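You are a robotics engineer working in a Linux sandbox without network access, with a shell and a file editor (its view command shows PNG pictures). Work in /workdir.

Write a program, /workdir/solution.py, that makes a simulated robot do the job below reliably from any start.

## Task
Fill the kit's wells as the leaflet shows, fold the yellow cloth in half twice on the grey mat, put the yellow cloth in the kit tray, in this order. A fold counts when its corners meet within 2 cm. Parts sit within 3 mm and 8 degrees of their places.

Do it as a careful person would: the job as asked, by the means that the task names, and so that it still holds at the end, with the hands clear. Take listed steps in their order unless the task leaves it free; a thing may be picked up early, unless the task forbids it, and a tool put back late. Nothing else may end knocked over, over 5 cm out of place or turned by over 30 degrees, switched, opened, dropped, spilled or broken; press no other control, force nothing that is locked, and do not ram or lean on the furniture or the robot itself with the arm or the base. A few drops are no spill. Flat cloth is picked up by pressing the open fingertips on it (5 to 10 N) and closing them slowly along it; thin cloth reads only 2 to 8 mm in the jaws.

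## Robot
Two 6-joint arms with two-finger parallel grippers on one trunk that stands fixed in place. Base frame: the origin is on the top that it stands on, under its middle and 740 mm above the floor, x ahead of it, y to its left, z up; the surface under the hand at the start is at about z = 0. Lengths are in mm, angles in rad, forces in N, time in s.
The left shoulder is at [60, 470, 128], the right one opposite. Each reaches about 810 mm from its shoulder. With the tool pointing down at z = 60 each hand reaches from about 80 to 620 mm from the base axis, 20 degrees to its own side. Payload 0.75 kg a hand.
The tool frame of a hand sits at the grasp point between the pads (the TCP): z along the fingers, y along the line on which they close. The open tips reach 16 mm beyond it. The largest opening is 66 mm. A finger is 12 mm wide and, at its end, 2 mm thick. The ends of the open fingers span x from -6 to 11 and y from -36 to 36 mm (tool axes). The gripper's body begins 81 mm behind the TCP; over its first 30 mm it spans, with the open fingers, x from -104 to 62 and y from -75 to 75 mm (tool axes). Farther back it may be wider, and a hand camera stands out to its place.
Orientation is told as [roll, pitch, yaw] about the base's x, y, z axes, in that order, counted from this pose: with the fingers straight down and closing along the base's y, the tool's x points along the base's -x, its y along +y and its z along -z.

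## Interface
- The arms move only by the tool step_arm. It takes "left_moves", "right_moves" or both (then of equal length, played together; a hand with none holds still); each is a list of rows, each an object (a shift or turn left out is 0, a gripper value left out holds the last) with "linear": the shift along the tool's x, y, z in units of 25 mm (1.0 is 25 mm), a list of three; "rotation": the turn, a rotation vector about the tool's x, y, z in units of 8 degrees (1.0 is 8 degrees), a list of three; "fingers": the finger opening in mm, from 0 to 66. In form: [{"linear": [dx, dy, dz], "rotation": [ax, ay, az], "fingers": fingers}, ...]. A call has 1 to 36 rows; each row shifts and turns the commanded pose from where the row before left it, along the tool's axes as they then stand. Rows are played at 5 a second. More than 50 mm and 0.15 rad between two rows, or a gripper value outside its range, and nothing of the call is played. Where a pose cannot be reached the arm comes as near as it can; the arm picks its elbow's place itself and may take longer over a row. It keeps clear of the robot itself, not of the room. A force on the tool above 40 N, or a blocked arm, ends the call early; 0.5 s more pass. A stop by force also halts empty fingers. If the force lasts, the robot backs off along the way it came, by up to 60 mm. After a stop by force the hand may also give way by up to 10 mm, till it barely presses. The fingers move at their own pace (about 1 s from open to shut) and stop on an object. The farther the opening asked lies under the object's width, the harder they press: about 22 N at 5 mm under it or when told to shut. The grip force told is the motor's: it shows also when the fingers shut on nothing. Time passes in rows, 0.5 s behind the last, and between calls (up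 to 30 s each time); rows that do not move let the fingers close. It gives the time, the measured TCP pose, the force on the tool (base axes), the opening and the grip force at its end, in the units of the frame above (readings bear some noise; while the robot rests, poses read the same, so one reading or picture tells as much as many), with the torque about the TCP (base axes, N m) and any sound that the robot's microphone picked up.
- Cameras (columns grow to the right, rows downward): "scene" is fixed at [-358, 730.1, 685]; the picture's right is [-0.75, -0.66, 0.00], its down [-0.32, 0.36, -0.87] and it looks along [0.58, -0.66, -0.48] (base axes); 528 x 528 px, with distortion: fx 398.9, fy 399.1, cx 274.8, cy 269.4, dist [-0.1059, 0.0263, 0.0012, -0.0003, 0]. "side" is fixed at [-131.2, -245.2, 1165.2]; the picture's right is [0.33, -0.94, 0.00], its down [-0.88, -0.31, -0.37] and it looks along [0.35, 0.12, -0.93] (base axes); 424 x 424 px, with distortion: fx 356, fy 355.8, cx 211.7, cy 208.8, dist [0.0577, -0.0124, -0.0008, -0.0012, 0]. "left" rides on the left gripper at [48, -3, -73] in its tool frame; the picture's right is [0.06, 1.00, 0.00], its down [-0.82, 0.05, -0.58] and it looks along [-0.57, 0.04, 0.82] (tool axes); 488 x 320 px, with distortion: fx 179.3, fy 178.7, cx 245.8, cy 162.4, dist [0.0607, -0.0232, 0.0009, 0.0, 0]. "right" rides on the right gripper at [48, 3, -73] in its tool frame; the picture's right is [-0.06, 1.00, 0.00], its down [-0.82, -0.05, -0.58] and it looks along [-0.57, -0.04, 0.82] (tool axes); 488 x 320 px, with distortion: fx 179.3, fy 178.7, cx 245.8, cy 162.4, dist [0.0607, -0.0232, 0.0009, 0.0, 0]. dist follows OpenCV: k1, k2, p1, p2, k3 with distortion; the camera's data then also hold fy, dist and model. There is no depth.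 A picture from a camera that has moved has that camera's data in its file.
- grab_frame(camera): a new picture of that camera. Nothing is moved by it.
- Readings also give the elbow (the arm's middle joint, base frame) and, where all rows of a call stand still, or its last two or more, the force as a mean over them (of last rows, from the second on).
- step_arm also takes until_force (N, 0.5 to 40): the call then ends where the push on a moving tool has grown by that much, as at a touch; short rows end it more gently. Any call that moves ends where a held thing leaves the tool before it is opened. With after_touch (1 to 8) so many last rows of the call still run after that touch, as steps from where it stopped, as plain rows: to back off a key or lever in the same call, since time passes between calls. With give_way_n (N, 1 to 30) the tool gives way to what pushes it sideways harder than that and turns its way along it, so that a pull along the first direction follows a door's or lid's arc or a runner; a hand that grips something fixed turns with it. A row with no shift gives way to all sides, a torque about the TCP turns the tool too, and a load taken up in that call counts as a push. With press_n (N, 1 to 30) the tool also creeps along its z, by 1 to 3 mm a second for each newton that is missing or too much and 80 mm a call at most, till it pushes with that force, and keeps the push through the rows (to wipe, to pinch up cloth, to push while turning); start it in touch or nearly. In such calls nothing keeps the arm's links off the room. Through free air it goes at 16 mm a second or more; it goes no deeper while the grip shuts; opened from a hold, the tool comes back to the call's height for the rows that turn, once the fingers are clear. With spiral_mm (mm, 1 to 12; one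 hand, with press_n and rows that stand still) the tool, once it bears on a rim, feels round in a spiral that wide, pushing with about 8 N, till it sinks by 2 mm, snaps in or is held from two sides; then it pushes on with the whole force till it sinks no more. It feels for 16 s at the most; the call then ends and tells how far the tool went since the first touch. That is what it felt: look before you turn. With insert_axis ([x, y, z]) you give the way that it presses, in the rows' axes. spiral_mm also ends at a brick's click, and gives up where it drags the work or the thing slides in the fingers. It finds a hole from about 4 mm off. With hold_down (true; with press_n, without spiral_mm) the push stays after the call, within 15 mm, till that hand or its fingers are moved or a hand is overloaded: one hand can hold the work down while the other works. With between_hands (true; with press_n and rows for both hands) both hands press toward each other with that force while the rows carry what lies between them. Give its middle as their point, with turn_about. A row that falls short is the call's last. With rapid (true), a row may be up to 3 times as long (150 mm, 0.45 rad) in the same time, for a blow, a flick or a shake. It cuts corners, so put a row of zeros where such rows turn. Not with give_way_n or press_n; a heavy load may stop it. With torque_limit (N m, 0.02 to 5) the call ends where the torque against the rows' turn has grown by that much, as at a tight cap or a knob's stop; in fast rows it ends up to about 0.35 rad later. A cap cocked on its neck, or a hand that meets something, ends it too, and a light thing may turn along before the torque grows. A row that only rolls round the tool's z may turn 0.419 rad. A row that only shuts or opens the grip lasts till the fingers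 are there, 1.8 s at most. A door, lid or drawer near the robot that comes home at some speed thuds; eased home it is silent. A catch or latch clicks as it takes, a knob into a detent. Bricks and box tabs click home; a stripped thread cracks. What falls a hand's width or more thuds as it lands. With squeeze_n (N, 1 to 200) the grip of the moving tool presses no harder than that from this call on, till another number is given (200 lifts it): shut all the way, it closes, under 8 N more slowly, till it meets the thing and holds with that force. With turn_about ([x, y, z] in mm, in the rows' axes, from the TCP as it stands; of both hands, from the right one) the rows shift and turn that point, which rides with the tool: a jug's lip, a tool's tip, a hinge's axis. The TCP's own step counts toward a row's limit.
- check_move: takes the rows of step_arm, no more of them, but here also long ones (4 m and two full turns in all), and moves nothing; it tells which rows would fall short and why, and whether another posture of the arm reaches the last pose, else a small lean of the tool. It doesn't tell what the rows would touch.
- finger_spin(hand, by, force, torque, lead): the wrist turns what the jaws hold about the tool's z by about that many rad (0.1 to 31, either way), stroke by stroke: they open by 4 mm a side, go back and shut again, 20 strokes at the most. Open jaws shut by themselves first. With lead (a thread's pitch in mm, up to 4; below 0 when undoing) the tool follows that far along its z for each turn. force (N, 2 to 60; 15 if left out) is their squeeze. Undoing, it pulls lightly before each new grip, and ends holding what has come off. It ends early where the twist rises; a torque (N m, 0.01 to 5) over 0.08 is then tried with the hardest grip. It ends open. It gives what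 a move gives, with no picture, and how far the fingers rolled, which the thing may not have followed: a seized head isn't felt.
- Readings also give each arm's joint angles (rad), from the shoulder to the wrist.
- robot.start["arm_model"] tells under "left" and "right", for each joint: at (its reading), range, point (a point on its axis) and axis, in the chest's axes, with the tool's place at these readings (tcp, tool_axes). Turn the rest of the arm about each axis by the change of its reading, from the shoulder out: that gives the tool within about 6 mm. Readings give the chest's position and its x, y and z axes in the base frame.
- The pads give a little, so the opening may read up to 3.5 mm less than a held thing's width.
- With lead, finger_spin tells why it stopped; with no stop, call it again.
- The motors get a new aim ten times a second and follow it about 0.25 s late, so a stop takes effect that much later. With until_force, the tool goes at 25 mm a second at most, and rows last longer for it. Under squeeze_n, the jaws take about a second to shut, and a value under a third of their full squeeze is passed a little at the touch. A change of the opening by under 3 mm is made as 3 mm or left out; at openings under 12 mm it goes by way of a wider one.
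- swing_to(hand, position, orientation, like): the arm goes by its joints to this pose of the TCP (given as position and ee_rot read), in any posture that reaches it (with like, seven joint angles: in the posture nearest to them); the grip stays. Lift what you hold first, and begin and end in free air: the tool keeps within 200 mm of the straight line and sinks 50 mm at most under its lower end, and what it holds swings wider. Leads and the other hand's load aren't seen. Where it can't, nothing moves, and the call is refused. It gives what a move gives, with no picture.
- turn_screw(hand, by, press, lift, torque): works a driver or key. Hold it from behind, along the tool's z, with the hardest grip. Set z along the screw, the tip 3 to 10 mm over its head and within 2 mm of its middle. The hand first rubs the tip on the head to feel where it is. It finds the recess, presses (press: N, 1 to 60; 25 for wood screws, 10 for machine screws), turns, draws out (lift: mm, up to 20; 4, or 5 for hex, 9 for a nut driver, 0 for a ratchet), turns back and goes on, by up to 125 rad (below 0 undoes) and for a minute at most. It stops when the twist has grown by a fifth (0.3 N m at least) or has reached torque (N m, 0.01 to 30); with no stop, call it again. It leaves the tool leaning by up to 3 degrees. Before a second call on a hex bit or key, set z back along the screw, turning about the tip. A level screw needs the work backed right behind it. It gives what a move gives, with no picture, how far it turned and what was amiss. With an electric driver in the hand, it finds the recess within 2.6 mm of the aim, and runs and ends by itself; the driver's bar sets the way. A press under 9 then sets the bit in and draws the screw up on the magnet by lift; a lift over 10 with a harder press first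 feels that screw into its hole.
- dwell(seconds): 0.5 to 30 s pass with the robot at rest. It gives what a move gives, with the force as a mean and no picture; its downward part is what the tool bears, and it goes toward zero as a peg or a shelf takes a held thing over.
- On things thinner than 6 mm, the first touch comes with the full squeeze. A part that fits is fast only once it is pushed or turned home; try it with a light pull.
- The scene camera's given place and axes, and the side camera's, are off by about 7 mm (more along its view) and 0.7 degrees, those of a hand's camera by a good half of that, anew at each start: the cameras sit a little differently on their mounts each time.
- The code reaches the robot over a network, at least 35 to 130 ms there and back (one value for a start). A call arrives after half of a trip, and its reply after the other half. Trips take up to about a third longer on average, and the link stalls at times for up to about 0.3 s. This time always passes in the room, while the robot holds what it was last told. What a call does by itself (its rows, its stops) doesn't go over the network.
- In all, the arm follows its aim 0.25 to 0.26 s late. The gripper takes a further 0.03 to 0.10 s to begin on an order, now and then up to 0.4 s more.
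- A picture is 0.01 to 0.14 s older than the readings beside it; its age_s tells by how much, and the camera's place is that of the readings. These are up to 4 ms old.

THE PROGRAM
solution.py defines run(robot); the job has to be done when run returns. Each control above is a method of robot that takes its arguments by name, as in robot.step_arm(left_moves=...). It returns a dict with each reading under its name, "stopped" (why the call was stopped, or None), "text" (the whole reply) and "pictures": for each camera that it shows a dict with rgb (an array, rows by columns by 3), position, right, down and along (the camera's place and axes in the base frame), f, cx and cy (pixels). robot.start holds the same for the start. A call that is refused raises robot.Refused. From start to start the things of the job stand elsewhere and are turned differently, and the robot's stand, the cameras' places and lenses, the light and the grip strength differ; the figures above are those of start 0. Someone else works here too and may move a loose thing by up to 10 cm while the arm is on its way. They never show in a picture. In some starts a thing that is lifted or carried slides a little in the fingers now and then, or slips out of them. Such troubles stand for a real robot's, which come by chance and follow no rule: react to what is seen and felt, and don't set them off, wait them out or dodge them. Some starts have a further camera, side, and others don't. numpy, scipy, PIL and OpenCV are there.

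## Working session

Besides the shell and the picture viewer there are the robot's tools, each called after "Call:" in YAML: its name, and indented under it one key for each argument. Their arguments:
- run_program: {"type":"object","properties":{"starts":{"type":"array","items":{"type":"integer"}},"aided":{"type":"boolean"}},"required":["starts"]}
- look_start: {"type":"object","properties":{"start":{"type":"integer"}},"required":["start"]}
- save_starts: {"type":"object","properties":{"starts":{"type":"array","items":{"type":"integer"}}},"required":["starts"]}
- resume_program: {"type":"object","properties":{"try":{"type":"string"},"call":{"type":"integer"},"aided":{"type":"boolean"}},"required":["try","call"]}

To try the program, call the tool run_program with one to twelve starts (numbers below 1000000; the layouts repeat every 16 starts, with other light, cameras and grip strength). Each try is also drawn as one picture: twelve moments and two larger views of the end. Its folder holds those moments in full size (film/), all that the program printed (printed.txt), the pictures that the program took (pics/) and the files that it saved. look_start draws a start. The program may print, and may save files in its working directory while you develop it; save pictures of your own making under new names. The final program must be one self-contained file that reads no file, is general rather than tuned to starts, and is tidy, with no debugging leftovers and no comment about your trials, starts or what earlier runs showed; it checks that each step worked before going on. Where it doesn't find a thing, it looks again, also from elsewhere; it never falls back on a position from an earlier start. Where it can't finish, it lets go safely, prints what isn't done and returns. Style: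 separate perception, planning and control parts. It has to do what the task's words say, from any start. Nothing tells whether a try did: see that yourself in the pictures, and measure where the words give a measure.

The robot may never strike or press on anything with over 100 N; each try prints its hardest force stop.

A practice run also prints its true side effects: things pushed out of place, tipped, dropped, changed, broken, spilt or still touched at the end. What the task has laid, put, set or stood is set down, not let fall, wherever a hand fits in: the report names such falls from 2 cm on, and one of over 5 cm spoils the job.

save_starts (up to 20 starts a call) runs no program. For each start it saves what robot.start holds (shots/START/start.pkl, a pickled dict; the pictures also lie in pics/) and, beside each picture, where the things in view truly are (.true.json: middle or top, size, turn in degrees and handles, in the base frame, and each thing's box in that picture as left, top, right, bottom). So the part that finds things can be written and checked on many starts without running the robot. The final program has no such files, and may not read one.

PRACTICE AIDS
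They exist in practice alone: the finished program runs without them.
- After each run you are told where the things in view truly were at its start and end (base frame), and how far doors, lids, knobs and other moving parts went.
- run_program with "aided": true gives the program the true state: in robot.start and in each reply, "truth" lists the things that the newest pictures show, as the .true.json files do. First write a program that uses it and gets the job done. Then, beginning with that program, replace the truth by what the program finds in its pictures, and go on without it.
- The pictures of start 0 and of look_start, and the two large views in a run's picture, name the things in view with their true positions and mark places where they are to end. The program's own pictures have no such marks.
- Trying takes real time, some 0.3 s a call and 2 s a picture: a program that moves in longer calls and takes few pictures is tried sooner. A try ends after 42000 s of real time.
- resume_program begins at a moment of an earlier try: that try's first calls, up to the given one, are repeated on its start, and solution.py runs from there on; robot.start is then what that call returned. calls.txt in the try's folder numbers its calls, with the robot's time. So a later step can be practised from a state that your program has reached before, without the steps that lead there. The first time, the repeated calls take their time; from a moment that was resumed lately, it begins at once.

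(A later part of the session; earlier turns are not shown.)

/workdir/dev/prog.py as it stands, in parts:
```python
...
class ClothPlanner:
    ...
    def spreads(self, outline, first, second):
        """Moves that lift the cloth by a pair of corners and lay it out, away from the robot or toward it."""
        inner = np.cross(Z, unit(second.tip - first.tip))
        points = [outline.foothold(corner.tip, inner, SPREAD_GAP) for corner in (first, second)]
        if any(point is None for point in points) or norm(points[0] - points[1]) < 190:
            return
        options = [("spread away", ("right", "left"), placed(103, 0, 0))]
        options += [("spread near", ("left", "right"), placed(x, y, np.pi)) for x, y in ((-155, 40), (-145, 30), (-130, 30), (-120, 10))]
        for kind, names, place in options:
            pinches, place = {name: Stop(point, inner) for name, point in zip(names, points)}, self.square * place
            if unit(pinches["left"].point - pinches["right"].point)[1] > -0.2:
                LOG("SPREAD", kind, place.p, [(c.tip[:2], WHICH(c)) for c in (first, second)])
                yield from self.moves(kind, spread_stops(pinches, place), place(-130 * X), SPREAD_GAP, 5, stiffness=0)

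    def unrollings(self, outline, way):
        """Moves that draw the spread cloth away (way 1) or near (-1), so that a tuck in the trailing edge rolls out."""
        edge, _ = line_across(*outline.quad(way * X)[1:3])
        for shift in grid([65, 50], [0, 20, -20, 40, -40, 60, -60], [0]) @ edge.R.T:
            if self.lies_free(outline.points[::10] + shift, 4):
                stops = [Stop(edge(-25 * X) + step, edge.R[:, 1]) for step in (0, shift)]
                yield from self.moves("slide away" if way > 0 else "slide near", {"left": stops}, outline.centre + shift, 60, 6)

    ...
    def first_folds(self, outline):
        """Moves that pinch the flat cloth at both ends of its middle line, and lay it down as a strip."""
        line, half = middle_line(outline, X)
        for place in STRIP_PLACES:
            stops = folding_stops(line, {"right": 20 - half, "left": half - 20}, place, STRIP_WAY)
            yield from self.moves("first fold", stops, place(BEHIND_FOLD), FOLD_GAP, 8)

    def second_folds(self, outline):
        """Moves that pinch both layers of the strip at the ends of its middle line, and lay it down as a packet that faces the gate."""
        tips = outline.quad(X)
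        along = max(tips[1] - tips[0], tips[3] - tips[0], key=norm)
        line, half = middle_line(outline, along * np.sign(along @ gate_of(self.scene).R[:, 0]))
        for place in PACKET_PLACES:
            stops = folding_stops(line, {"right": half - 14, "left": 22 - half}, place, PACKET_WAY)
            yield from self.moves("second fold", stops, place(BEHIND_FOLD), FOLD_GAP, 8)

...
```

Call:
run_program:
  starts: [118,119,120,121,122,123,124,125,126,127,128]
  aided: true

```text
start 118: the program ran to its end; ended at 739 s after 505 calls; force stops 0; side effects: none; picture: runs/037_start118/film.png
truly, at the start (base frame, mm): swab tube middle [247.0, -26.0, 42.0], turned 55.0 degrees; air blower middle [333.0, -232.0, 49.0], turned -8.0 degrees; dust brush middle [361.0, -5.0, 35.0], turned 151.0 degrees; spray bottle middle [268.0, -422.0, 51.0], turned -173.0 degrees; putty jar middle [376.0, -393.0, 23.0], turned -88.0 degrees; yellow cloth middle [208.0, 52.0, 21.0], its own corners [[151.0, 126.0, 6.0], [201.0, 50.0, 1.0], [159.0, 36.0, 39.0], [279.0, 141.0, 1.0]], 26% lying open; grey mat top [272.0, -70.0, 0.0], turned -90.0 degrees; kit tray top [93.0, -220.0, 4.0], turned -90.0 degrees; scrap tray middle [237.0, 685.0, 12.0], turned -90.0 degrees; kit tray middle [125.0, -220.0, 15.0], turned -90.0 degrees; leaflet middle [436.0, 860.0, 133.0], turned -90.0 degrees; parts board middle [107.0, 700.0, 7.0], turned -90.0 degrees; leaflet middle [526.0, -70.0, 133.0], turned -90.0 degrees
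truly, at the end (base frame, mm): swab tube middle [226.0, -278.0, 46.0], turned 40.0 degrees; air blower middle [225.0, -228.0, 53.0], turned 8.0 degrees; dust brush middle [225.0, -319.0, 39.0], turned 121.0 degrees; spray bottle middle [225.0, -122.0, 55.0], turned -128.0 degrees; putty jar middle [225.0, -174.0, 27.0], turned -42.0 degrees; yellow cloth middle [209.0, 110.0, 2.0], its own corners [[307.0, -51.0, 1.0], [350.0, 223.0, 10.0], [84.0, 272.0, 1.0], [94.0, 20.0, 1.0]], 95% lying open; grey mat top [272.0, -70.0, 0.0], turned -90.0 degrees; kit tray top [93.0, -220.0, 4.0], turned -90.0 degrees; kit tray middle [125.0, -220.0, 15.0], turned -90.0 degrees; leaflet middle [526.0, -70.0, 133.0], turned -90.0 degrees

start 119: the program ran to its end; ended at 732 s after 508 calls; force stops 0; side effects: none; picture: runs/037_start119/film.png
truly, at the start (base frame, mm): swab tube middle [296.0, -68.0, 42.0], turned -47.0 degrees; air blower middle [362.0, -46.0, 49.0], turned -31.0 degrees; dust brush middle [352.0, -259.0, 35.0], turned -70.0 degrees; spray bottle middle [447.0, -370.0, 51.0], turned 78.0 degrees; putty jar middle [334.0, -174.0, 23.0], turned 36.0 degrees; yellow cloth middle [201.0, 108.0, 19.0], its own corners [[154.0, 202.0, 27.0], [191.0, 116.0, 1.0], [152.0, 33.0, 15.0], [283.0, 182.0, 1.0]], 31% lying open; grey mat top [272.0, -70.0, 0.0], turned -90.0 degrees; kit tray top [93.0, -220.0, 4.0], turned -90.0 degrees; kit tray middle [125.0, -220.0, 15.0], turned -90.0 degrees; scrap tray middle [237.0, 685.0, 12.0], turned -90.0 degrees; leaflet middle [526.0, -93.0, 133.0], turned -90.0 degrees; leaflet middle [436.0, 860.0, 133.0], turned -90.0 degrees; new charging board middle [107.0, 700.0, 15.0], turned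 -90.0 degrees; parts board middle [107.0, 700.0, 7.0], turned -90.0 degrees
truly, at the end (base frame, mm): swab tube middle [226.0, -279.0, 46.0], turned -60.0 degrees; air blower middle [224.0, -231.0, 53.0], turned -29.0 degrees; dust brush middle [225.0, -320.0, 39.0], turned -70.0 degrees; spray bottle middle [223.0, -123.0, 55.0], turned 124.0 degrees; putty jar middle [225.0, -176.0, 27.0], turned 51.0 degrees; yellow cloth middle [173.0, 166.0, 4.0], its own corners [[360.0, 238.0, 1.0], [105.0, 357.0, 5.0], [-12.0, 86.0, 1.0], [227.0, -16.0, 1.0]], 91% lying open; grey mat top [272.0, -70.0, 0.0], turned -90.0 degrees; kit tray top [92.0, -222.0, 4.0], turned -90.0 degrees; kit tray middle [124.0, -222.0, 15.0], turned -90.0 degrees; leaflet middle [526.0, -93.0, 133.0], turned -90.0 degrees

start 120: the program ran to its end; ended at 736 s after 476 calls; force stops 0; side effects: none; picture: runs/037_start120/film.png
truly, at the start (base frame, mm): swab tube middle [286.0, -36.0, 42.0], turned 13.0 degrees; air blower middle [366.0, -389.0, 49.0], turned -4.0 degrees; dust brush middle [224.0, -36.0, 35.0], turned 114.0 degrees; spray bottle middle [278.0, -337.0, 51.0], turned 106.0 degrees; putty jar middle [311.0, -190.0, 23.0], turned 74.0 degrees; yellow cloth middle [176.0, 66.0, 20.0], its own corners [[96.0, 117.0, 1.0], [166.0, 70.0, 1.0], [130.0, 17.0, 16.0], [233.0, 173.0, 1.0]], 26% lying open; grey mat top [222.0, -70.0, 0.0], turned -90.0 degrees; kit tray top [43.0, -220.0, 4.0], turned -90.0 degrees; kit tray middle [75.0, -220.0, 15.0], turned -90.0 degrees; scrap tray middle [187.0, 685.0, 12.0], turned -90.0 degrees; leaflet middle [386.0, 860.0, 133.0], turned -90.0 degrees; leaflet middle [476.0, -70.0, 133.0], turned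 -90.0 degrees
truly, at the end (base frame, mm): swab tube middle [175.0, -278.0, 46.0], turned 13.0 degrees; air blower middle [175.0, -228.0, 53.0], turned 57.0 degrees; dust brush middle [175.0, -320.0, 39.0], turned 83.0 degrees; spray bottle middle [175.0, -122.0, 55.0], turned 151.0 degrees; putty jar middle [176.0, -175.0, 27.0], turned 89.0 degrees; yellow cloth middle [107.0, 190.0, 10.0], its own corners [[271.0, 225.0, 1.0], [57.0, 46.0, 1.0], [40.0, 93.0, 1.0], [34.0, 356.0, 1.0]], 51% lying open; grey mat top [222.0, -70.0, 0.0], turned -90.0 degrees; kit tray top [43.0, -220.0, 4.0], turned -90.0 degrees; kit tray middle [75.0, -220.0, 15.0], turned -90.0 degrees; leaflet middle [476.0, -70.0, 133.0], turned -90.0 degrees

start 121: the program ran to its end; ended at 735 s after 488 calls; force stops 0; side effects: none; picture: runs/037_start121/film.png
truly, at the start (base frame, mm): swab tube middle [353.0, -131.0, 42.0], turned 37.0 degrees; air blower middle [362.0, -301.0, 49.0], turned -117.0 degrees; dust brush middle [324.0, -407.0, 35.0], turned 98.0 degrees; spray bottle middle [355.0, 51.0, 51.0], turned -41.0 degrees; putty jar middle [282.0, -474.0, 23.0], turned -63.0 degrees; yellow cloth middle [197.0, 106.0, 20.0], its own corners [[131.0, 180.0, 4.0], [184.0, 104.0, 1.0], [154.0, 90.0, 33.0], [279.0, 196.0, 1.0]], 25% lying open; grey mat top [272.0, -70.0, 0.0], turned -90.0 degrees; kit tray top [93.0, -220.0, 4.0], turned -90.0 degrees; scrap tray middle [237.0, 685.0, 12.0], turned -90.0 degrees; kit tray middle [125.0, -220.0, 15.0], turned -90.0 degrees; leaflet middle [511.0, -96.0, 133.0], turned -92.0 degrees; leaflet middle [436.0, 860.0, 133.0], turned -90.0 degrees; parts board middle [107.0, 700.0, 7.0], turned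 -90.0 degrees
truly, at the end (base frame, mm): swab tube middle [225.0, -278.0, 46.0], turned 36.0 degrees; air blower middle [225.0, -229.0, 53.0], turned -162.0 degrees; dust brush middle [227.0, -320.0, 39.0], turned 127.0 degrees; spray bottle middle [225.0, -122.0, 55.0], turned -40.0 degrees; putty jar middle [226.0, -174.0, 27.0], turned -3.0 degrees; yellow cloth middle [349.0, 101.0, 10.0], its own corners [[363.0, -57.0, 5.0], [433.0, 143.0, 4.0], [300.0, 259.0, 1.0], [210.0, 81.0, 5.0]], 53% lying open; grey mat top [272.0, -70.0, 0.0], turned -90.0 degrees; kit tray top [93.0, -220.0, 4.0], turned -90.0 degrees; kit tray middle [125.0, -220.0, 15.0], turned -90.0 degrees; leaflet middle [511.0, -96.0, 133.0], turned -92.0 degrees

start 122: the program ran to its end; ended at 879 s after 543 calls; force stops 0; side effects: none; picture: runs/037_start122/film.png
truly, at the start (base frame, mm): swab tube middle [300.0, -216.0, 42.0], turned 75.0 degrees; air blower middle [318.0, -405.0, 49.0], turned -74.0 degrees; dust brush middle [353.0, -128.0, 35.0], turned -60.0 degrees; spray bottle middle [329.0, -300.0, 51.0], turned -113.0 degrees; putty jar middle [378.0, -214.0, 23.0], turned -69.0 degrees; yellow cloth middle [139.0, 89.0, 23.0], its own corners [[79.0, 157.0, 14.0], [120.0, 85.0, 1.0], [68.0, 62.0, 7.0], [245.0, 115.0, 1.0]], 23% lying open; grey mat top [272.0, -70.0, 0.0], turned -90.0 degrees; kit tray top [93.0, -220.0, 4.0], turned -90.0 degrees; scrap tray middle [237.0, 685.0, 12.0], turned -90.0 degrees; kit tray middle [125.0, -220.0, 15.0], turned -90.0 degrees; leaflet middle [436.0, 860.0, 133.0], turned -90.0 degrees; parts board middle [107.0, 700.0, 7.0], turned -90.0 degrees
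truly, at the end (base frame, mm): swab tube middle [227.0, -278.0, 46.0], turned 75.0 degrees; air blower middle [226.0, -229.0, 53.0], turned -29.0 degrees; dust brush middle [225.0, -320.0, 39.0], turned -76.0 degrees; spray bottle middle [226.0, -121.0, 55.0], turned -83.0 degrees; putty jar middle [225.0, -175.0, 27.0], turned -54.0 degrees; yellow cloth middle [255.0, 194.0, 13.0], its own corners [[215.0, 172.0, 4.0], [140.0, 60.0, 1.0], [259.0, 191.0, 1.0], [397.0, 320.0, 2.0]], 49% lying open; grey mat top [272.0, -70.0, 0.0], turned -90.0 degrees; kit tray top [93.0, -220.0, 4.0], turned -90.0 degrees; kit tray middle [125.0, -220.0, 15.0], turned -90.0 degrees; leaflet middle [533.0, -81.0, 133.0], turned -90.0 degrees

start 123: the program ran to its end; ended at 744 s after 499 calls; force stops 0; side effects: none; picture: runs/037_start123/film.png
truly, at the start (base frame, mm): swab tube middle [303.0, -67.0, 42.0], turned -129.0 degrees; air blower middle [231.0, -413.0, 49.0], turned 85.0 degrees; dust brush middle [389.0, -97.0, 35.0], turned -158.0 degrees; spray bottle middle [405.0, -331.0, 51.0], turned 56.0 degrees; putty jar middle [335.0, -170.0, 23.0], turned 34.0 degrees; yellow cloth middle [151.0, 38.0, 21.0], its own corners [[81.0, 98.0, 5.0], [137.0, 35.0, 1.0], [122.0, 3.0, 45.0], [184.0, 134.0, 1.0]], 23% lying open; grey mat top [272.0, -70.0, 0.0], turned -90.0 degrees; kit tray top [93.0, -220.0, 4.0], turned -90.0 degrees; scrap tray middle [237.0, 685.0, 12.0], turned -90.0 degrees; leaflet middle [436.0, 860.0, 133.0], turned -90.0 degrees; new charging board middle [107.0, 700.0, 15.0], turned -90.0 degrees; parts board middle [107.0, 700.0, 7.0], turned -90.0 degrees; kit tray middle [125.0, -220.0, 15.0], turned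 -90.0 degrees
truly, at the end (base frame, mm): swab tube middle [225.0, -279.0, 46.0], turned -144.0 degrees; air blower middle [225.0, -231.0, 53.0], turned 116.0 degrees; dust brush middle [226.0, -321.0, 39.0], turned -160.0 degrees; spray bottle middle [225.0, -123.0, 55.0], turned 97.0 degrees; putty jar middle [226.0, -176.0, 27.0], turned 48.0 degrees; yellow cloth middle [238.0, 98.0, 8.0], its own corners [[216.0, 200.0, 1.0], [203.0, 198.0, 1.0], [255.0, 145.0, 1.0], [314.0, 178.0, 1.0]], 31% lying open; grey mat top [272.0, -70.0, 0.0], turned -90.0 degrees; kit tray top [93.0, -220.0, 4.0], turned -90.0 degrees; kit tray middle [125.0, -220.0, 15.0], turned -90.0 degrees; leaflet middle [526.0, -70.0, 133.0], turned -90.0 degrees

start 124: the program ran to its end; ended at 787 s after 498 calls; force stops 0; side effects: none; picture: runs/037_start124/film.png
truly, at the start (base frame, mm): swab tube middle [353.0, 23.0, 42.0], turned 160.0 degrees; air blower middle [311.0, -51.0, 49.0], turned -8.0 degrees; dust brush middle [331.0, -145.0, 35.0], turned 135.0 degrees; spray bottle middle [376.0, -217.0, 51.0], turned -71.0 degrees; putty jar middle [376.0, -402.0, 23.0], turned -127.0 degrees; yellow cloth middle [113.0, 116.0, 20.0], its own corners [[45.0, 178.0, 4.0], [105.0, 121.0, 1.0], [67.0, 81.0, 35.0], [168.0, 216.0, 1.0]], 27% lying open; grey mat top [272.0, -70.0, 0.0], turned -90.0 degrees; kit tray top [93.0, -220.0, 4.0], turned -90.0 degrees; leaflet middle [528.0, -72.0, 133.0], turned -91.0 degrees; kit tray middle [125.0, -220.0, 15.0], turned -90.0 degrees
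truly, at the end (base frame, mm): swab tube middle [225.0, -276.0, 46.0], turned 146.0 degrees; air blower middle [227.0, -230.0, 53.0], turned -9.0 degrees; dust brush middle [226.0, -320.0, 39.0], turned 120.0 degrees; spray bottle middle [226.0, -122.0, 55.0], turned -41.0 degrees; putty jar middle [225.0, -175.0, 27.0], turned -82.0 degrees; yellow cloth middle [256.0, 184.0, 10.0], its own corners [[169.0, 169.0, 3.0], [183.0, 115.0, 15.0], [186.0, 137.0, 3.0], [375.0, 310.0, 1.0]], 36% lying open; grey mat top [272.0, -70.0, 0.0], turned -90.0 degrees; kit tray top [93.0, -220.0, 4.0], turned -90.0 degrees; kit tray middle [125.0, -220.0, 15.0], turned -90.0 degrees; leaflet middle [528.0, -72.0, 133.0], turned -91.0 degrees

start 125: the program ran to its end; ended at 493 s after 353 calls; force stops 0; side effects: none; picture: runs/037_start125/film.png
truly, at the start (base frame, mm): swab tube middle [338.0, 3.0, 42.0], turned 64.0 degrees; air blower middle [361.0, -377.0, 49.0], turned -96.0 degrees; dust brush middle [259.0, -16.0, 35.0], turned 178.0 degrees; spray bottle middle [315.0, -234.0, 51.0], turned -35.0 degrees; putty jar middle [324.0, -312.0, 23.0], turned 71.0 degrees; yellow cloth middle [169.0, 60.0, 20.0], its own corners [[102.0, 128.0, 1.0], [162.0, 65.0, 1.0], [119.0, 29.0, 29.0], [228.0, 160.0, 1.0]], 26% lying open; grey mat top [272.0, -70.0, 0.0], turned -90.0 degrees; kit tray top [93.0, -220.0, 4.0], turned -90.0 degrees; scrap tray middle [237.0, 685.0, 12.0], turned -90.0 degrees; kit tray middle [125.0, -220.0, 15.0], turned -90.0 degrees; leaflet middle [507.0, -87.0, 133.0], turned -94.0 degrees; leaflet middle [436.0, 860.0, 133.0], turned -90.0 degrees; parts board middle [107.0, 700.0, 7.0], turned -90.0 degrees
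truly, at the end (base frame, mm): swab tube middle [225.0, -278.0, 46.0], turned 50.0 degrees; air blower middle [225.0, -230.0, 53.0], turned -85.0 degrees; dust brush middle [225.0, -319.0, 39.0], turned 149.0 degrees; spray bottle middle [225.0, -120.0, 55.0], turned -20.0 degrees; putty jar middle [225.0, -174.0, 27.0], turned 98.0 degrees; yellow cloth middle [87.0, -225.0, 8.0], its own corners [[9.0, -171.0, 7.0], [17.0, -151.0, 5.0], [19.0, -150.0, 6.0], [20.0, -155.0, 10.0]], 26% lying open; grey mat top [272.0, -70.0, 0.0], turned -90.0 degrees; kit tray top [93.0, -220.0, 4.0], turned -90.0 degrees; kit tray middle [125.0, -220.0, 15.0], turned -90.0 degrees; scrap tray middle [237.0, 685.0, 12.0], turned -90.0 degrees; parts board middle [107.0, 700.0, 7.0], turned -90.0 degrees; leaflet middle [507.0, -87.0, 133.0], turned -94.0 degrees
Done: the wells are filled, and the cloth is folded twice and lies in the tray.

start 126: the program ran to its end; ended at 727 s after 506 calls; force stops 0; side effects: none; picture: runs/037_start126/film.png
truly, at the start (base frame, mm): swab tube middle [343.0, -132.0, 42.0], turned 14.0 degrees; air blower middle [367.0, -382.0, 49.0], turned 29.0 degrees; dust brush middle [375.0, -299.0, 35.0], turned 90.0 degrees; spray bottle middle [348.0, -453.0, 51.0], turned 174.0 degrees; putty jar middle [326.0, -239.0, 23.0], turned -9.0 degrees; yellow cloth middle [129.0, 65.0, 21.0], its own corners [[45.0, 128.0, 8.0], [110.0, 61.0, 1.0], [87.0, 5.0, 12.0], [231.0, 154.0, 1.0]], 30% lying open; grey mat top [272.0, -70.0, 0.0], turned -90.0 degrees; kit tray top [93.0, -220.0, 4.0], turned -90.0 degrees; kit tray middle [125.0, -220.0, 15.0], turned -90.0 degrees; scrap tray middle [237.0, 685.0, 12.0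], turned -90.0 degrees; leaflet middle [436.0, 860.0, 133.0], turned -90.0 degrees; new charging board middle [107.0, 700.0, 15.0], turned -90.0 degrees; parts board middle [107.0, 700.0, 7.0], turned -90.0 degrees
truly, at the end (base frame, mm): swab tube middle [225.0, -278.0, 46.0], turned 16.0 degrees; air blower middle [226.0, -229.0, 53.0], turned 74.0 degrees; dust brush middle [225.0, -320.0, 39.0], turned 104.0 degrees; spray bottle middle [226.0, -122.0, 55.0], turned -132.0 degrees; putty jar middle [226.0, -175.0, 27.0], turned 6.0 degrees; yellow cloth middle [193.0, 202.0, 3.0], its own corners [[54.0, 66.0, 1.0], [275.0, 56.0, 1.0], [288.0, 349.0, 4.0], [110.0, 349.0, 2.0]], 80% lying open; grey mat top [272.0, -70.0, 0.0], turned -90.0 degrees; kit tray top [93.0, -220.0, 4.0], turned -90.0 degrees; kit tray middle [125.0, -220.0, 15.0], turned -90.0 degrees; leaflet middle [519.0, -31.0, 133.0], turned -90.0 degrees

start 127: the program ran to its end; ended at 787 s after 520 calls; force stops 0; side effects: none; picture: runs/037_start127/film.png
truly, at the start (base frame, mm): swab tube middle [346.0, -3.0, 42.0], turned 165.0 degrees; air blower middle [340.0, -234.0, 49.0], turned 127.0 degrees; dust brush middle [308.0, -105.0, 35.0], turned -108.0 degrees; spray bottle middle [312.0, -342.0, 51.0], turned -37.0 degrees; putty jar middle [285.0, -454.0, 23.0], turned 85.0 degrees; yellow cloth middle [165.0, 88.0, 22.0], its own corners [[72.0, 122.0, 11.0], [151.0, 91.0, 1.0], [164.0, 44.0, 38.0], [205.0, 194.0, 1.0]], 26% lying open; grey mat top [272.0, -70.0, 0.0], turned -90.0 degrees; kit tray top [93.0, -220.0, 4.0], turned -90.0 degrees; kit tray middle [125.0, -220.0, 15.0], turned -90.0 degrees; scrap tray middle [237.0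, 685.0, 12.0], turned -90.0 degrees; leaflet middle [532.0, -119.0, 133.0], turned -90.0 degrees; leaflet middle [436.0, 860.0, 133.0], turned -90.0 degrees; new charging board middle [107.0, 700.0, 15.0], turned -90.0 degrees
truly, at the end (base frame, mm): swab tube middle [225.0, -277.0, 46.0], turned 150.0 degrees; air blower middle [226.0, -230.0, 53.0], turned 141.0 degrees; dust brush middle [227.0, -320.0, 39.0], turned -124.0 degrees; spray bottle middle [227.0, -122.0, 55.0], turned 8.0 degrees; putty jar middle [225.0, -174.0, 27.0], turned 141.0 degrees; yellow cloth middle [200.0, 121.0, 3.0], its own corners [[60.0, 41.0, 1.0], [60.0, 42.0, 3.0], [240.0, 258.0, 18.0], [227.0, 258.0, 1.0]], 49% lying open; grey mat top [272.0, -70.0, 0.0], turned -90.0 degrees; kit tray top [93.0, -220.0, 4.0], turned -90.0 degrees; kit tray middle [125.0, -220.0, 15.0], turned -90.0 degrees; leaflet middle [532.0, -119.0, 133.0], turned -90.0 degrees

start 128: the program ran to its end; ended at 818 s after 560 calls; force stops 0; side effects: none; picture: runs/037_start128/film.png
truly, at the start (base frame, mm): swab tube middle [387.0, -113.0, 42.0], turned -172.0 degrees; air blower middle [360.0, -43.0, 49.0], turned 151.0 degrees; dust brush middle [282.0, -16.0, 35.0], turned 162.0 degrees; spray bottle middle [383.0, -176.0, 51.0], turned 110.0 degrees; putty jar middle [234.0, -447.0, 23.0], turned 171.0 degrees; yellow cloth middle [123.0, 81.0, 19.0], its own corners [[64.0, 159.0, 2.0], [108.0, 85.0, 1.0], [104.0, -70.0, 18.0], [218.0, 158.0, 1.0]], 34% lying open; grey mat top [272.0, -70.0, 0.0], turned -90.0 degrees; kit tray top [93.0, -220.0, 4.0], turned -90.0 degrees; leaflet middle [526.0, -70.0, 133.0], turned -90.0 degrees; kit tray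 middle [125.0, -220.0, 15.0], turned -90.0 degrees
truly, at the end (base frame, mm): swab tube middle [225.0, -278.0, 46.0], turned -171.0 degrees; air blower middle [225.0, -230.0, 53.0], turned 152.0 degrees; dust brush middle [227.0, -320.0, 39.0], turned 132.0 degrees; spray bottle middle [227.0, -121.0, 55.0], turned 126.0 degrees; putty jar middle [226.0, -175.0, 27.0], turned -129.0 degrees; yellow cloth middle [307.0, 216.0, 10.0], its own corners [[250.0, 236.0, 1.0], [288.0, 223.0, 1.0], [371.0, 307.0, 1.0], [394.0, 313.0, 1.0]], 34% lying open; grey mat top [272.0, -70.0, 0.0], turned -90.0 degrees; kit tray top [93.0, -220.0, 4.0], turned -90.0 degrees; kit tray middle [125.0, -220.0, 15.0], turned -90.0 degrees; leaflet middle [526.0, -70.0, 133.0], turned -90.0 degrees
```

```bash
cd /workdir; for s in 118 119 120 121 122 123 124 125 126 127 128; do echo "== $s: $(grep -o 'MOVE [a-z]* *[a-z]*' runs/037_start$s/log.txt | sed 's/MOVE //; s/ *$//; s/first fold/F1/; s/second fold/F2/; s/spread near/SN/; s/spread away/SA/; s/slide near/un/; s/slide away/ua/; s/pull/p/' | tr '\n' ' ')"; grep "RESULT\|light press\|HINDERED\|STOP" runs/037_start$s/log.txt | sed 's/^\[[0-9]* /[/; s/RESULT //' | cut -c1-215; done
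```

```text
== 118: p p p SN ua F1 F2 hang hang p p p p p SA p p p 
[353s] first fold pairs [4, 4, 294, 295, 298, 299] C [[-129, -148, 2], [-127, -151, 1], [-132, 146, 1], [-135, 148, 3]] 17.0 | seen 48 [146, 147, 292, 297] 1.3 5.1 ok
[380s] light press
[418s] second fold pairs [1, 5, 6, 18, 22, 23] C [[-115, -81, 1], [-131, -73, 3], [-136, -75, 5], [-137, -75, 6]] 23.0 | seen 25 [148, 150, 152, 152] 1.2 3.7 ok
== 119: p p SA un ua un F1 F2 hang p p p p hang hang hang p p p p 
[362s] first fold pairs [3, 8, 295, 295, 296, 296] C [[-136, 132, 5], [-105, -162, 8], [-100, -162, 3], [-134, 131, 3]] 15.0 | seen 49 [148, 149, 295, 300] 1.4 3.5 ok
[426s] second fold pairs [6, 32, 78, 79, 91, 94] C [[-135, -70, 2], [-130, -71, 1], [-144, 7, 1], [-176, 12, 1]] 32.0 | seen 29 [135, 143, 178, 190] 26.2 32.2 not
[563s] HINDERED a hand has missed the cloth
[594s] HINDERED a hand has missed the cloth
[621s] STOP stopped in row 4 (left hand): the held thing left the tool; the commanded pose is now the measured one
== 120: p p p p SN ua F1 F2 hang p p SN p SN p SN 
[377s] first fold pairs [3, 8, 293, 295, 296, 297] C [[-133, 149, 3], [-130, -146, 6], [-131, -144, 4], [-126, 151, 1]] 13.0 | seen 49 [147, 149, 296, 299] 1.1 3.9 ok
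[409s] light press
[446s] second fold pairs [3, 9, 73, 74, 78, 79] C [[-137, -69, 2], [-133, -61, 1], [-173, 1, 1], [-176, 0, 2]] 24.0 | seen 29 [139, 150, 169, 182] 20.6 35.6 not
== 121: p p SA un ua un p p p F1 F2 hang p p p p hang p 
[475s] first fold pairs [4, 8, 296, 296, 298, 298] C [[-135, 149, 6], [-128, -147, 12], [-132, -149, 5], [-131, 149, 4]] 12.0 | seen 49 [148, 148, 297, 298] 0.8 4.7 ok
[542s] second fold pairs [29, 30, 59, 68, 86, 89] C [[-134, -66, 1], [-107, -79, 1], [-143, 1, 3], [-166, -16, 1]] 26.0 | seen 28 [142, 155, 161, 173] 8.5 24.7 not
== 122: p p SA un F1 F2 hang p p p p hang hang p SN p F1 F2 hang 
[301s] STOP stopped in row 2 (left hand): the held thing left the tool; the commanded pose is now the measured one
[335s] first fold pairs [4, 11, 295, 296, 297, 297] C [[-135, 145, 6], [-126, -150, 12], [-126, -152, 1], [-132, 146, 4]] 12.0 | seen 49 [148, 149, 294, 296] 0.7 3.9 ok
[360s] light press
[398s] second fold pairs [4, 5, 6, 18, 18, 19] C [[-134, -75, 9], [-119, -79, 1], [-136, -72, 4], [-134, -71, 7]] 24.0 | seen 25 [147, 148, 154, 155] 4.9 4.8 ok
[772s] first fold pairs [2, 9, 291, 293, 294, 296] C [[-126, 147, 1], [-126, -147, 4], [-126, -149, 5], [-133, 144, 6]] 12.0 | seen 48 [145, 148, 294, 297] 2.3 5.4 ok
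[836s] second fold pairs [9, 19, 55, 64, 73, 82] C [[-155, -20, 1], [-168, -6, 1], [-124, -75, 3], [-128, -67, 5]] 27.0 | seen 28 [140, 146, 162, 173] 16.7 35.8 not
== 123: p p SA un F1 F2 hang p p SN ua un ua p F1 F2 hang 
[312s] first fold pairs [5, 11, 291, 293, 297, 299] C [[-130, -151, 10], [-127, -145, 1], [-130, 148, 1], [-135, 146, 3]] 12.0 | seen 48 [147, 148, 291, 300] 2.0 4.0 ok
[379s] second fold pairs [5, 40, 78, 82, 112, 117] C [[-129, -74, 1], [-147, 6, 1], [-178, 32, 4], [-132, -71, 2]] 38.0 | seen 29 [133, 147, 169, 194] 24.6 43.0 not
[480s] STOP stopped in row 6 (left hand): the held thing left the tool; the commanded pose is now the measured one
[624s] STOP stopped in row 5 (left hand): the held thing left the tool; the commanded pose is now the measured one
[654s] first fold pairs [5, 6, 295, 296, 297, 298] C [[-136, 144, 1], [-123, -151, 10], [-123, -152, 4], [-131, 146, 1]] 12.0 | seen 48 [146, 149, 295, 297] 0.9 4.3 ok
[688s] STOP stopped in row 2 (left hand): the held thing left the tool; the commanded pose is now the measured one
[720s] second fold pairs [10, 65, 66, 73, 104, 114] C [[-136, -63, 1], [-130, -71, 1], [-120, 1, 1], [-177, 33, 1]] 31.0 | seen 29 [135, 148, 164, 191] 22.6 41.7 not
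[737s] HINDERED a hand has missed the cloth
== 124: p p SN ua F1 F2 hang p p p SN ua un F1 F2 hang 
[351s] first fold pairs [2, 4, 295, 295, 298, 298] C [[-134, 146, 2], [-128, -149, 5], [-129, -149, 4], [-133, 149, 1]] 10.0 | seen 49 [148, 148, 293, 300] 1.7 4.7 ok
[376s] STOP stopped in row 7 (right hand): the held thing left the tool; the commanded pose is now the measured one
[379s] light press
[419s] second fold pairs [4, 4, 88, 89, 92, 93] C [[-120, -84, 2], [-116, -82, 1], [-173, -13, 1], [-174, -10, 1]] 27.0 | seen 29 [137, 146, 165, 181] 20.1 41.3 not
[679s] first fold pairs [7, 9, 290, 293, 296, 300] C [[-131, 150, 3], [-132, -143, 6], [-128, -149, 2], [-126, 147, 1]] 14.0 | seen 48 [146, 149, 291, 301] 3.2 4.5 ok
[742s] second fold pairs [4, 12, 74, 77, 85, 87] C [[-125, -81, 1], [-126, -70, 1], [-169, -9, 1], [-172, -8, 2]] 25.0 | seen 29 [137, 144, 169, 185] 20.9 38.4 not
== 125: p p p SN ua un ua F1 F2 stow 
[66s] STOP stopped in row 6 (right hand): the held thing left the tool; the commanded pose is now the measured one
[66s] HINDERED air blower the part has slipped or met something 0.0
[397s] first fold pairs [4, 7, 294, 298, 298, 301] C [[-134, 147, 3], [-123, -151, 6], [-123, -148, 4], [-128, 150, 1]] 13.0 | seen 49 [148, 149, 295, 303] 1.9 4.0 ok
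[462s] second fold pairs [5, 5, 6, 15, 19, 20] C [[-134, -78, 6], [-117, -85, 1], [-134, -75, 1], [-129, -77, 4]] 25.0 | seen 25 [148, 150, 152, 155] 2.0 5.2 ok
[492s] stow pairs [2, 6, 7, 20, 22, 23] C [[-119, -73, 7], [-138, -63, 5], [-139, -61, 6], [-134, -60, 10]] 33.0 | seen 24 [146, 148, 150, 155] 5.0 10.4 ok
== 126: p p SA un F1 F2 hang p p SN ua un ua SN ua un ua SN 
[309s] first fold pairs [7, 9, 293, 297, 297, 301] C [[-117, -155, 9], [-118, -150, 1], [-128, 146, 1], [-134, 142, 1]] 12.0 | seen 49 [146, 149, 295, 301] 2.3 4.6 ok
[335s] light press
[367s] second fold pairs [8, 10, 11, 16, 17, 25] C [[-117, -84, 1], [-122, -80, 4], [-133, -81, 4], [-110, -89, 6]] 31.0 | seen 25 [149, 150, 152, 155] 2.3 4.5 ok
== 127: p p SA un F1 F2 hang p p p p hang p p SN ua F1 hang 
[337s] first fold pairs [5, 13, 292, 292, 298, 298] C [[-138, 141, 4], [-117, -150, 14], [-121, -157, 3], [-133, 141, 2]] 14.0 | seen 48 [147, 149, 292, 298] 1.7 5.1 ok
[404s] second fold pairs [12, 51, 52, 56, 85, 93] C [[-136, -71, 7], [-126, -73, 1], [-127, -21, 1], [-176, 4, 9]] 30.0 | seen 29 [139, 147, 167, 181] 19.6 36.3 not
[644s] STOP stopped in row 5 (left hand): the held thing left the tool; the commanded pose is now the measured one
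[746s] first fold pairs [2, 17, 286, 286, 287, 287] C [[-129, -147, 1], [-130, -146, 3], [-114, 137, 34], [-119, 139, 18]] 34.0 | seen 48 [146, 148, 297, 298] 1.0 15.7 not
[766s] STOP stopped in row 4 (left hand): the held thing left the tool; the commanded pose is now the measured one
== 128: p p SA un F1 F2 hang p p p SN p SN ua un ua F1 F2 hang 
[324s] first fold pairs [5, 10, 292, 295, 297, 300] C [[-109, -162, 10], [-106, -157, 1], [-130, 137, 1], [-134, 134, 1]] 12.0 | seen 49 [146, 148, 294, 301] 2.0 4.3 ok
[351s] light press
[385s] second fold pairs [9, 14, 30, 39, 42, 51] C [[-127, -78, 1], [-150, -33, 1], [-149, -46, 3], [-132, -71, 1]] 26.0 | seen 27 [147, 152, 165, 169] 8.1 19.7 not
[497s] STOP stopped in row 3 (left hand): the held thing left the tool; the commanded pose is now the measured one
[719s] first fold pairs [4, 5, 294, 296, 297, 299] C [[-132, 144, 2], [-120, -153, 3], [-121, -150, 1], [-128, 146, 1]] 13.0 | seen 49 [145, 149, 293, 303] 2.4 5.2 ok
[785s] second fold pairs [12, 22, 78, 88, 91, 103] C [[-136, -66, 1], [-127, -75, 1], [-158, 8, 1], [-179, 14, 1]] 31.0 | seen 29 [137, 144, 169, 190] 23.4 39.4 not
```

```bash
cd /workdir && ls && ls src dev exps | head -120 && wc -l src/*.py
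```

```text
dev
exps
old
pics
runs
shots
solution.py
src
start0
dev:
__pycache__
an.py
ana.py
bench.py
build.py
calall.py
calls.py
catch.py
cl.py
dry.py
dryjob.py
drykit.py
e2.py
ed.py
errfit.py
f2.py
fingerfit.py
fr.py
harness.py
job.py
lib.py
logs.sh
mock.py
moved.py
offs.py
opts.py
orth.py
outl.py
peek.py
pinches.py
plans.py
post.py
proffit.py
prog.py
pulls.py
ridge.py
scenes.pkl
scn.py
show.py
snaps.py
stiff.py
story.py
trayba.py
trayfit.py
zoom.py

exps:
019_bench.py
021.py
024.py
025.py
028.py
029.py
031.py
032.py
033.py
034.py
035.py
036.py
037.py

src:
10_geometry.py
20_parts.py
30_views.py
35_scene.py
40_find_parts.py
45_find_cloth.py
50_paths.py
55_cloth_plans.py
60_control.py
65_grips.py
80_job.py
82_kit.py
84_cloth.py
   247 src/10_geometry.py
    55 src/20_parts.py
   222 src/30_views.py
   196 src/35_scene.py
   133 src/40_find_parts.py
   156 src/45_find_cloth.py
   225 src/50_paths.py
   402 src/55_cloth_plans.py
   267 src/60_control.py
   120 src/65_grips.py
    49 src/80_job.py
   168 src/82_kit.py
   102 src/84_cloth.py
  2342 total
```

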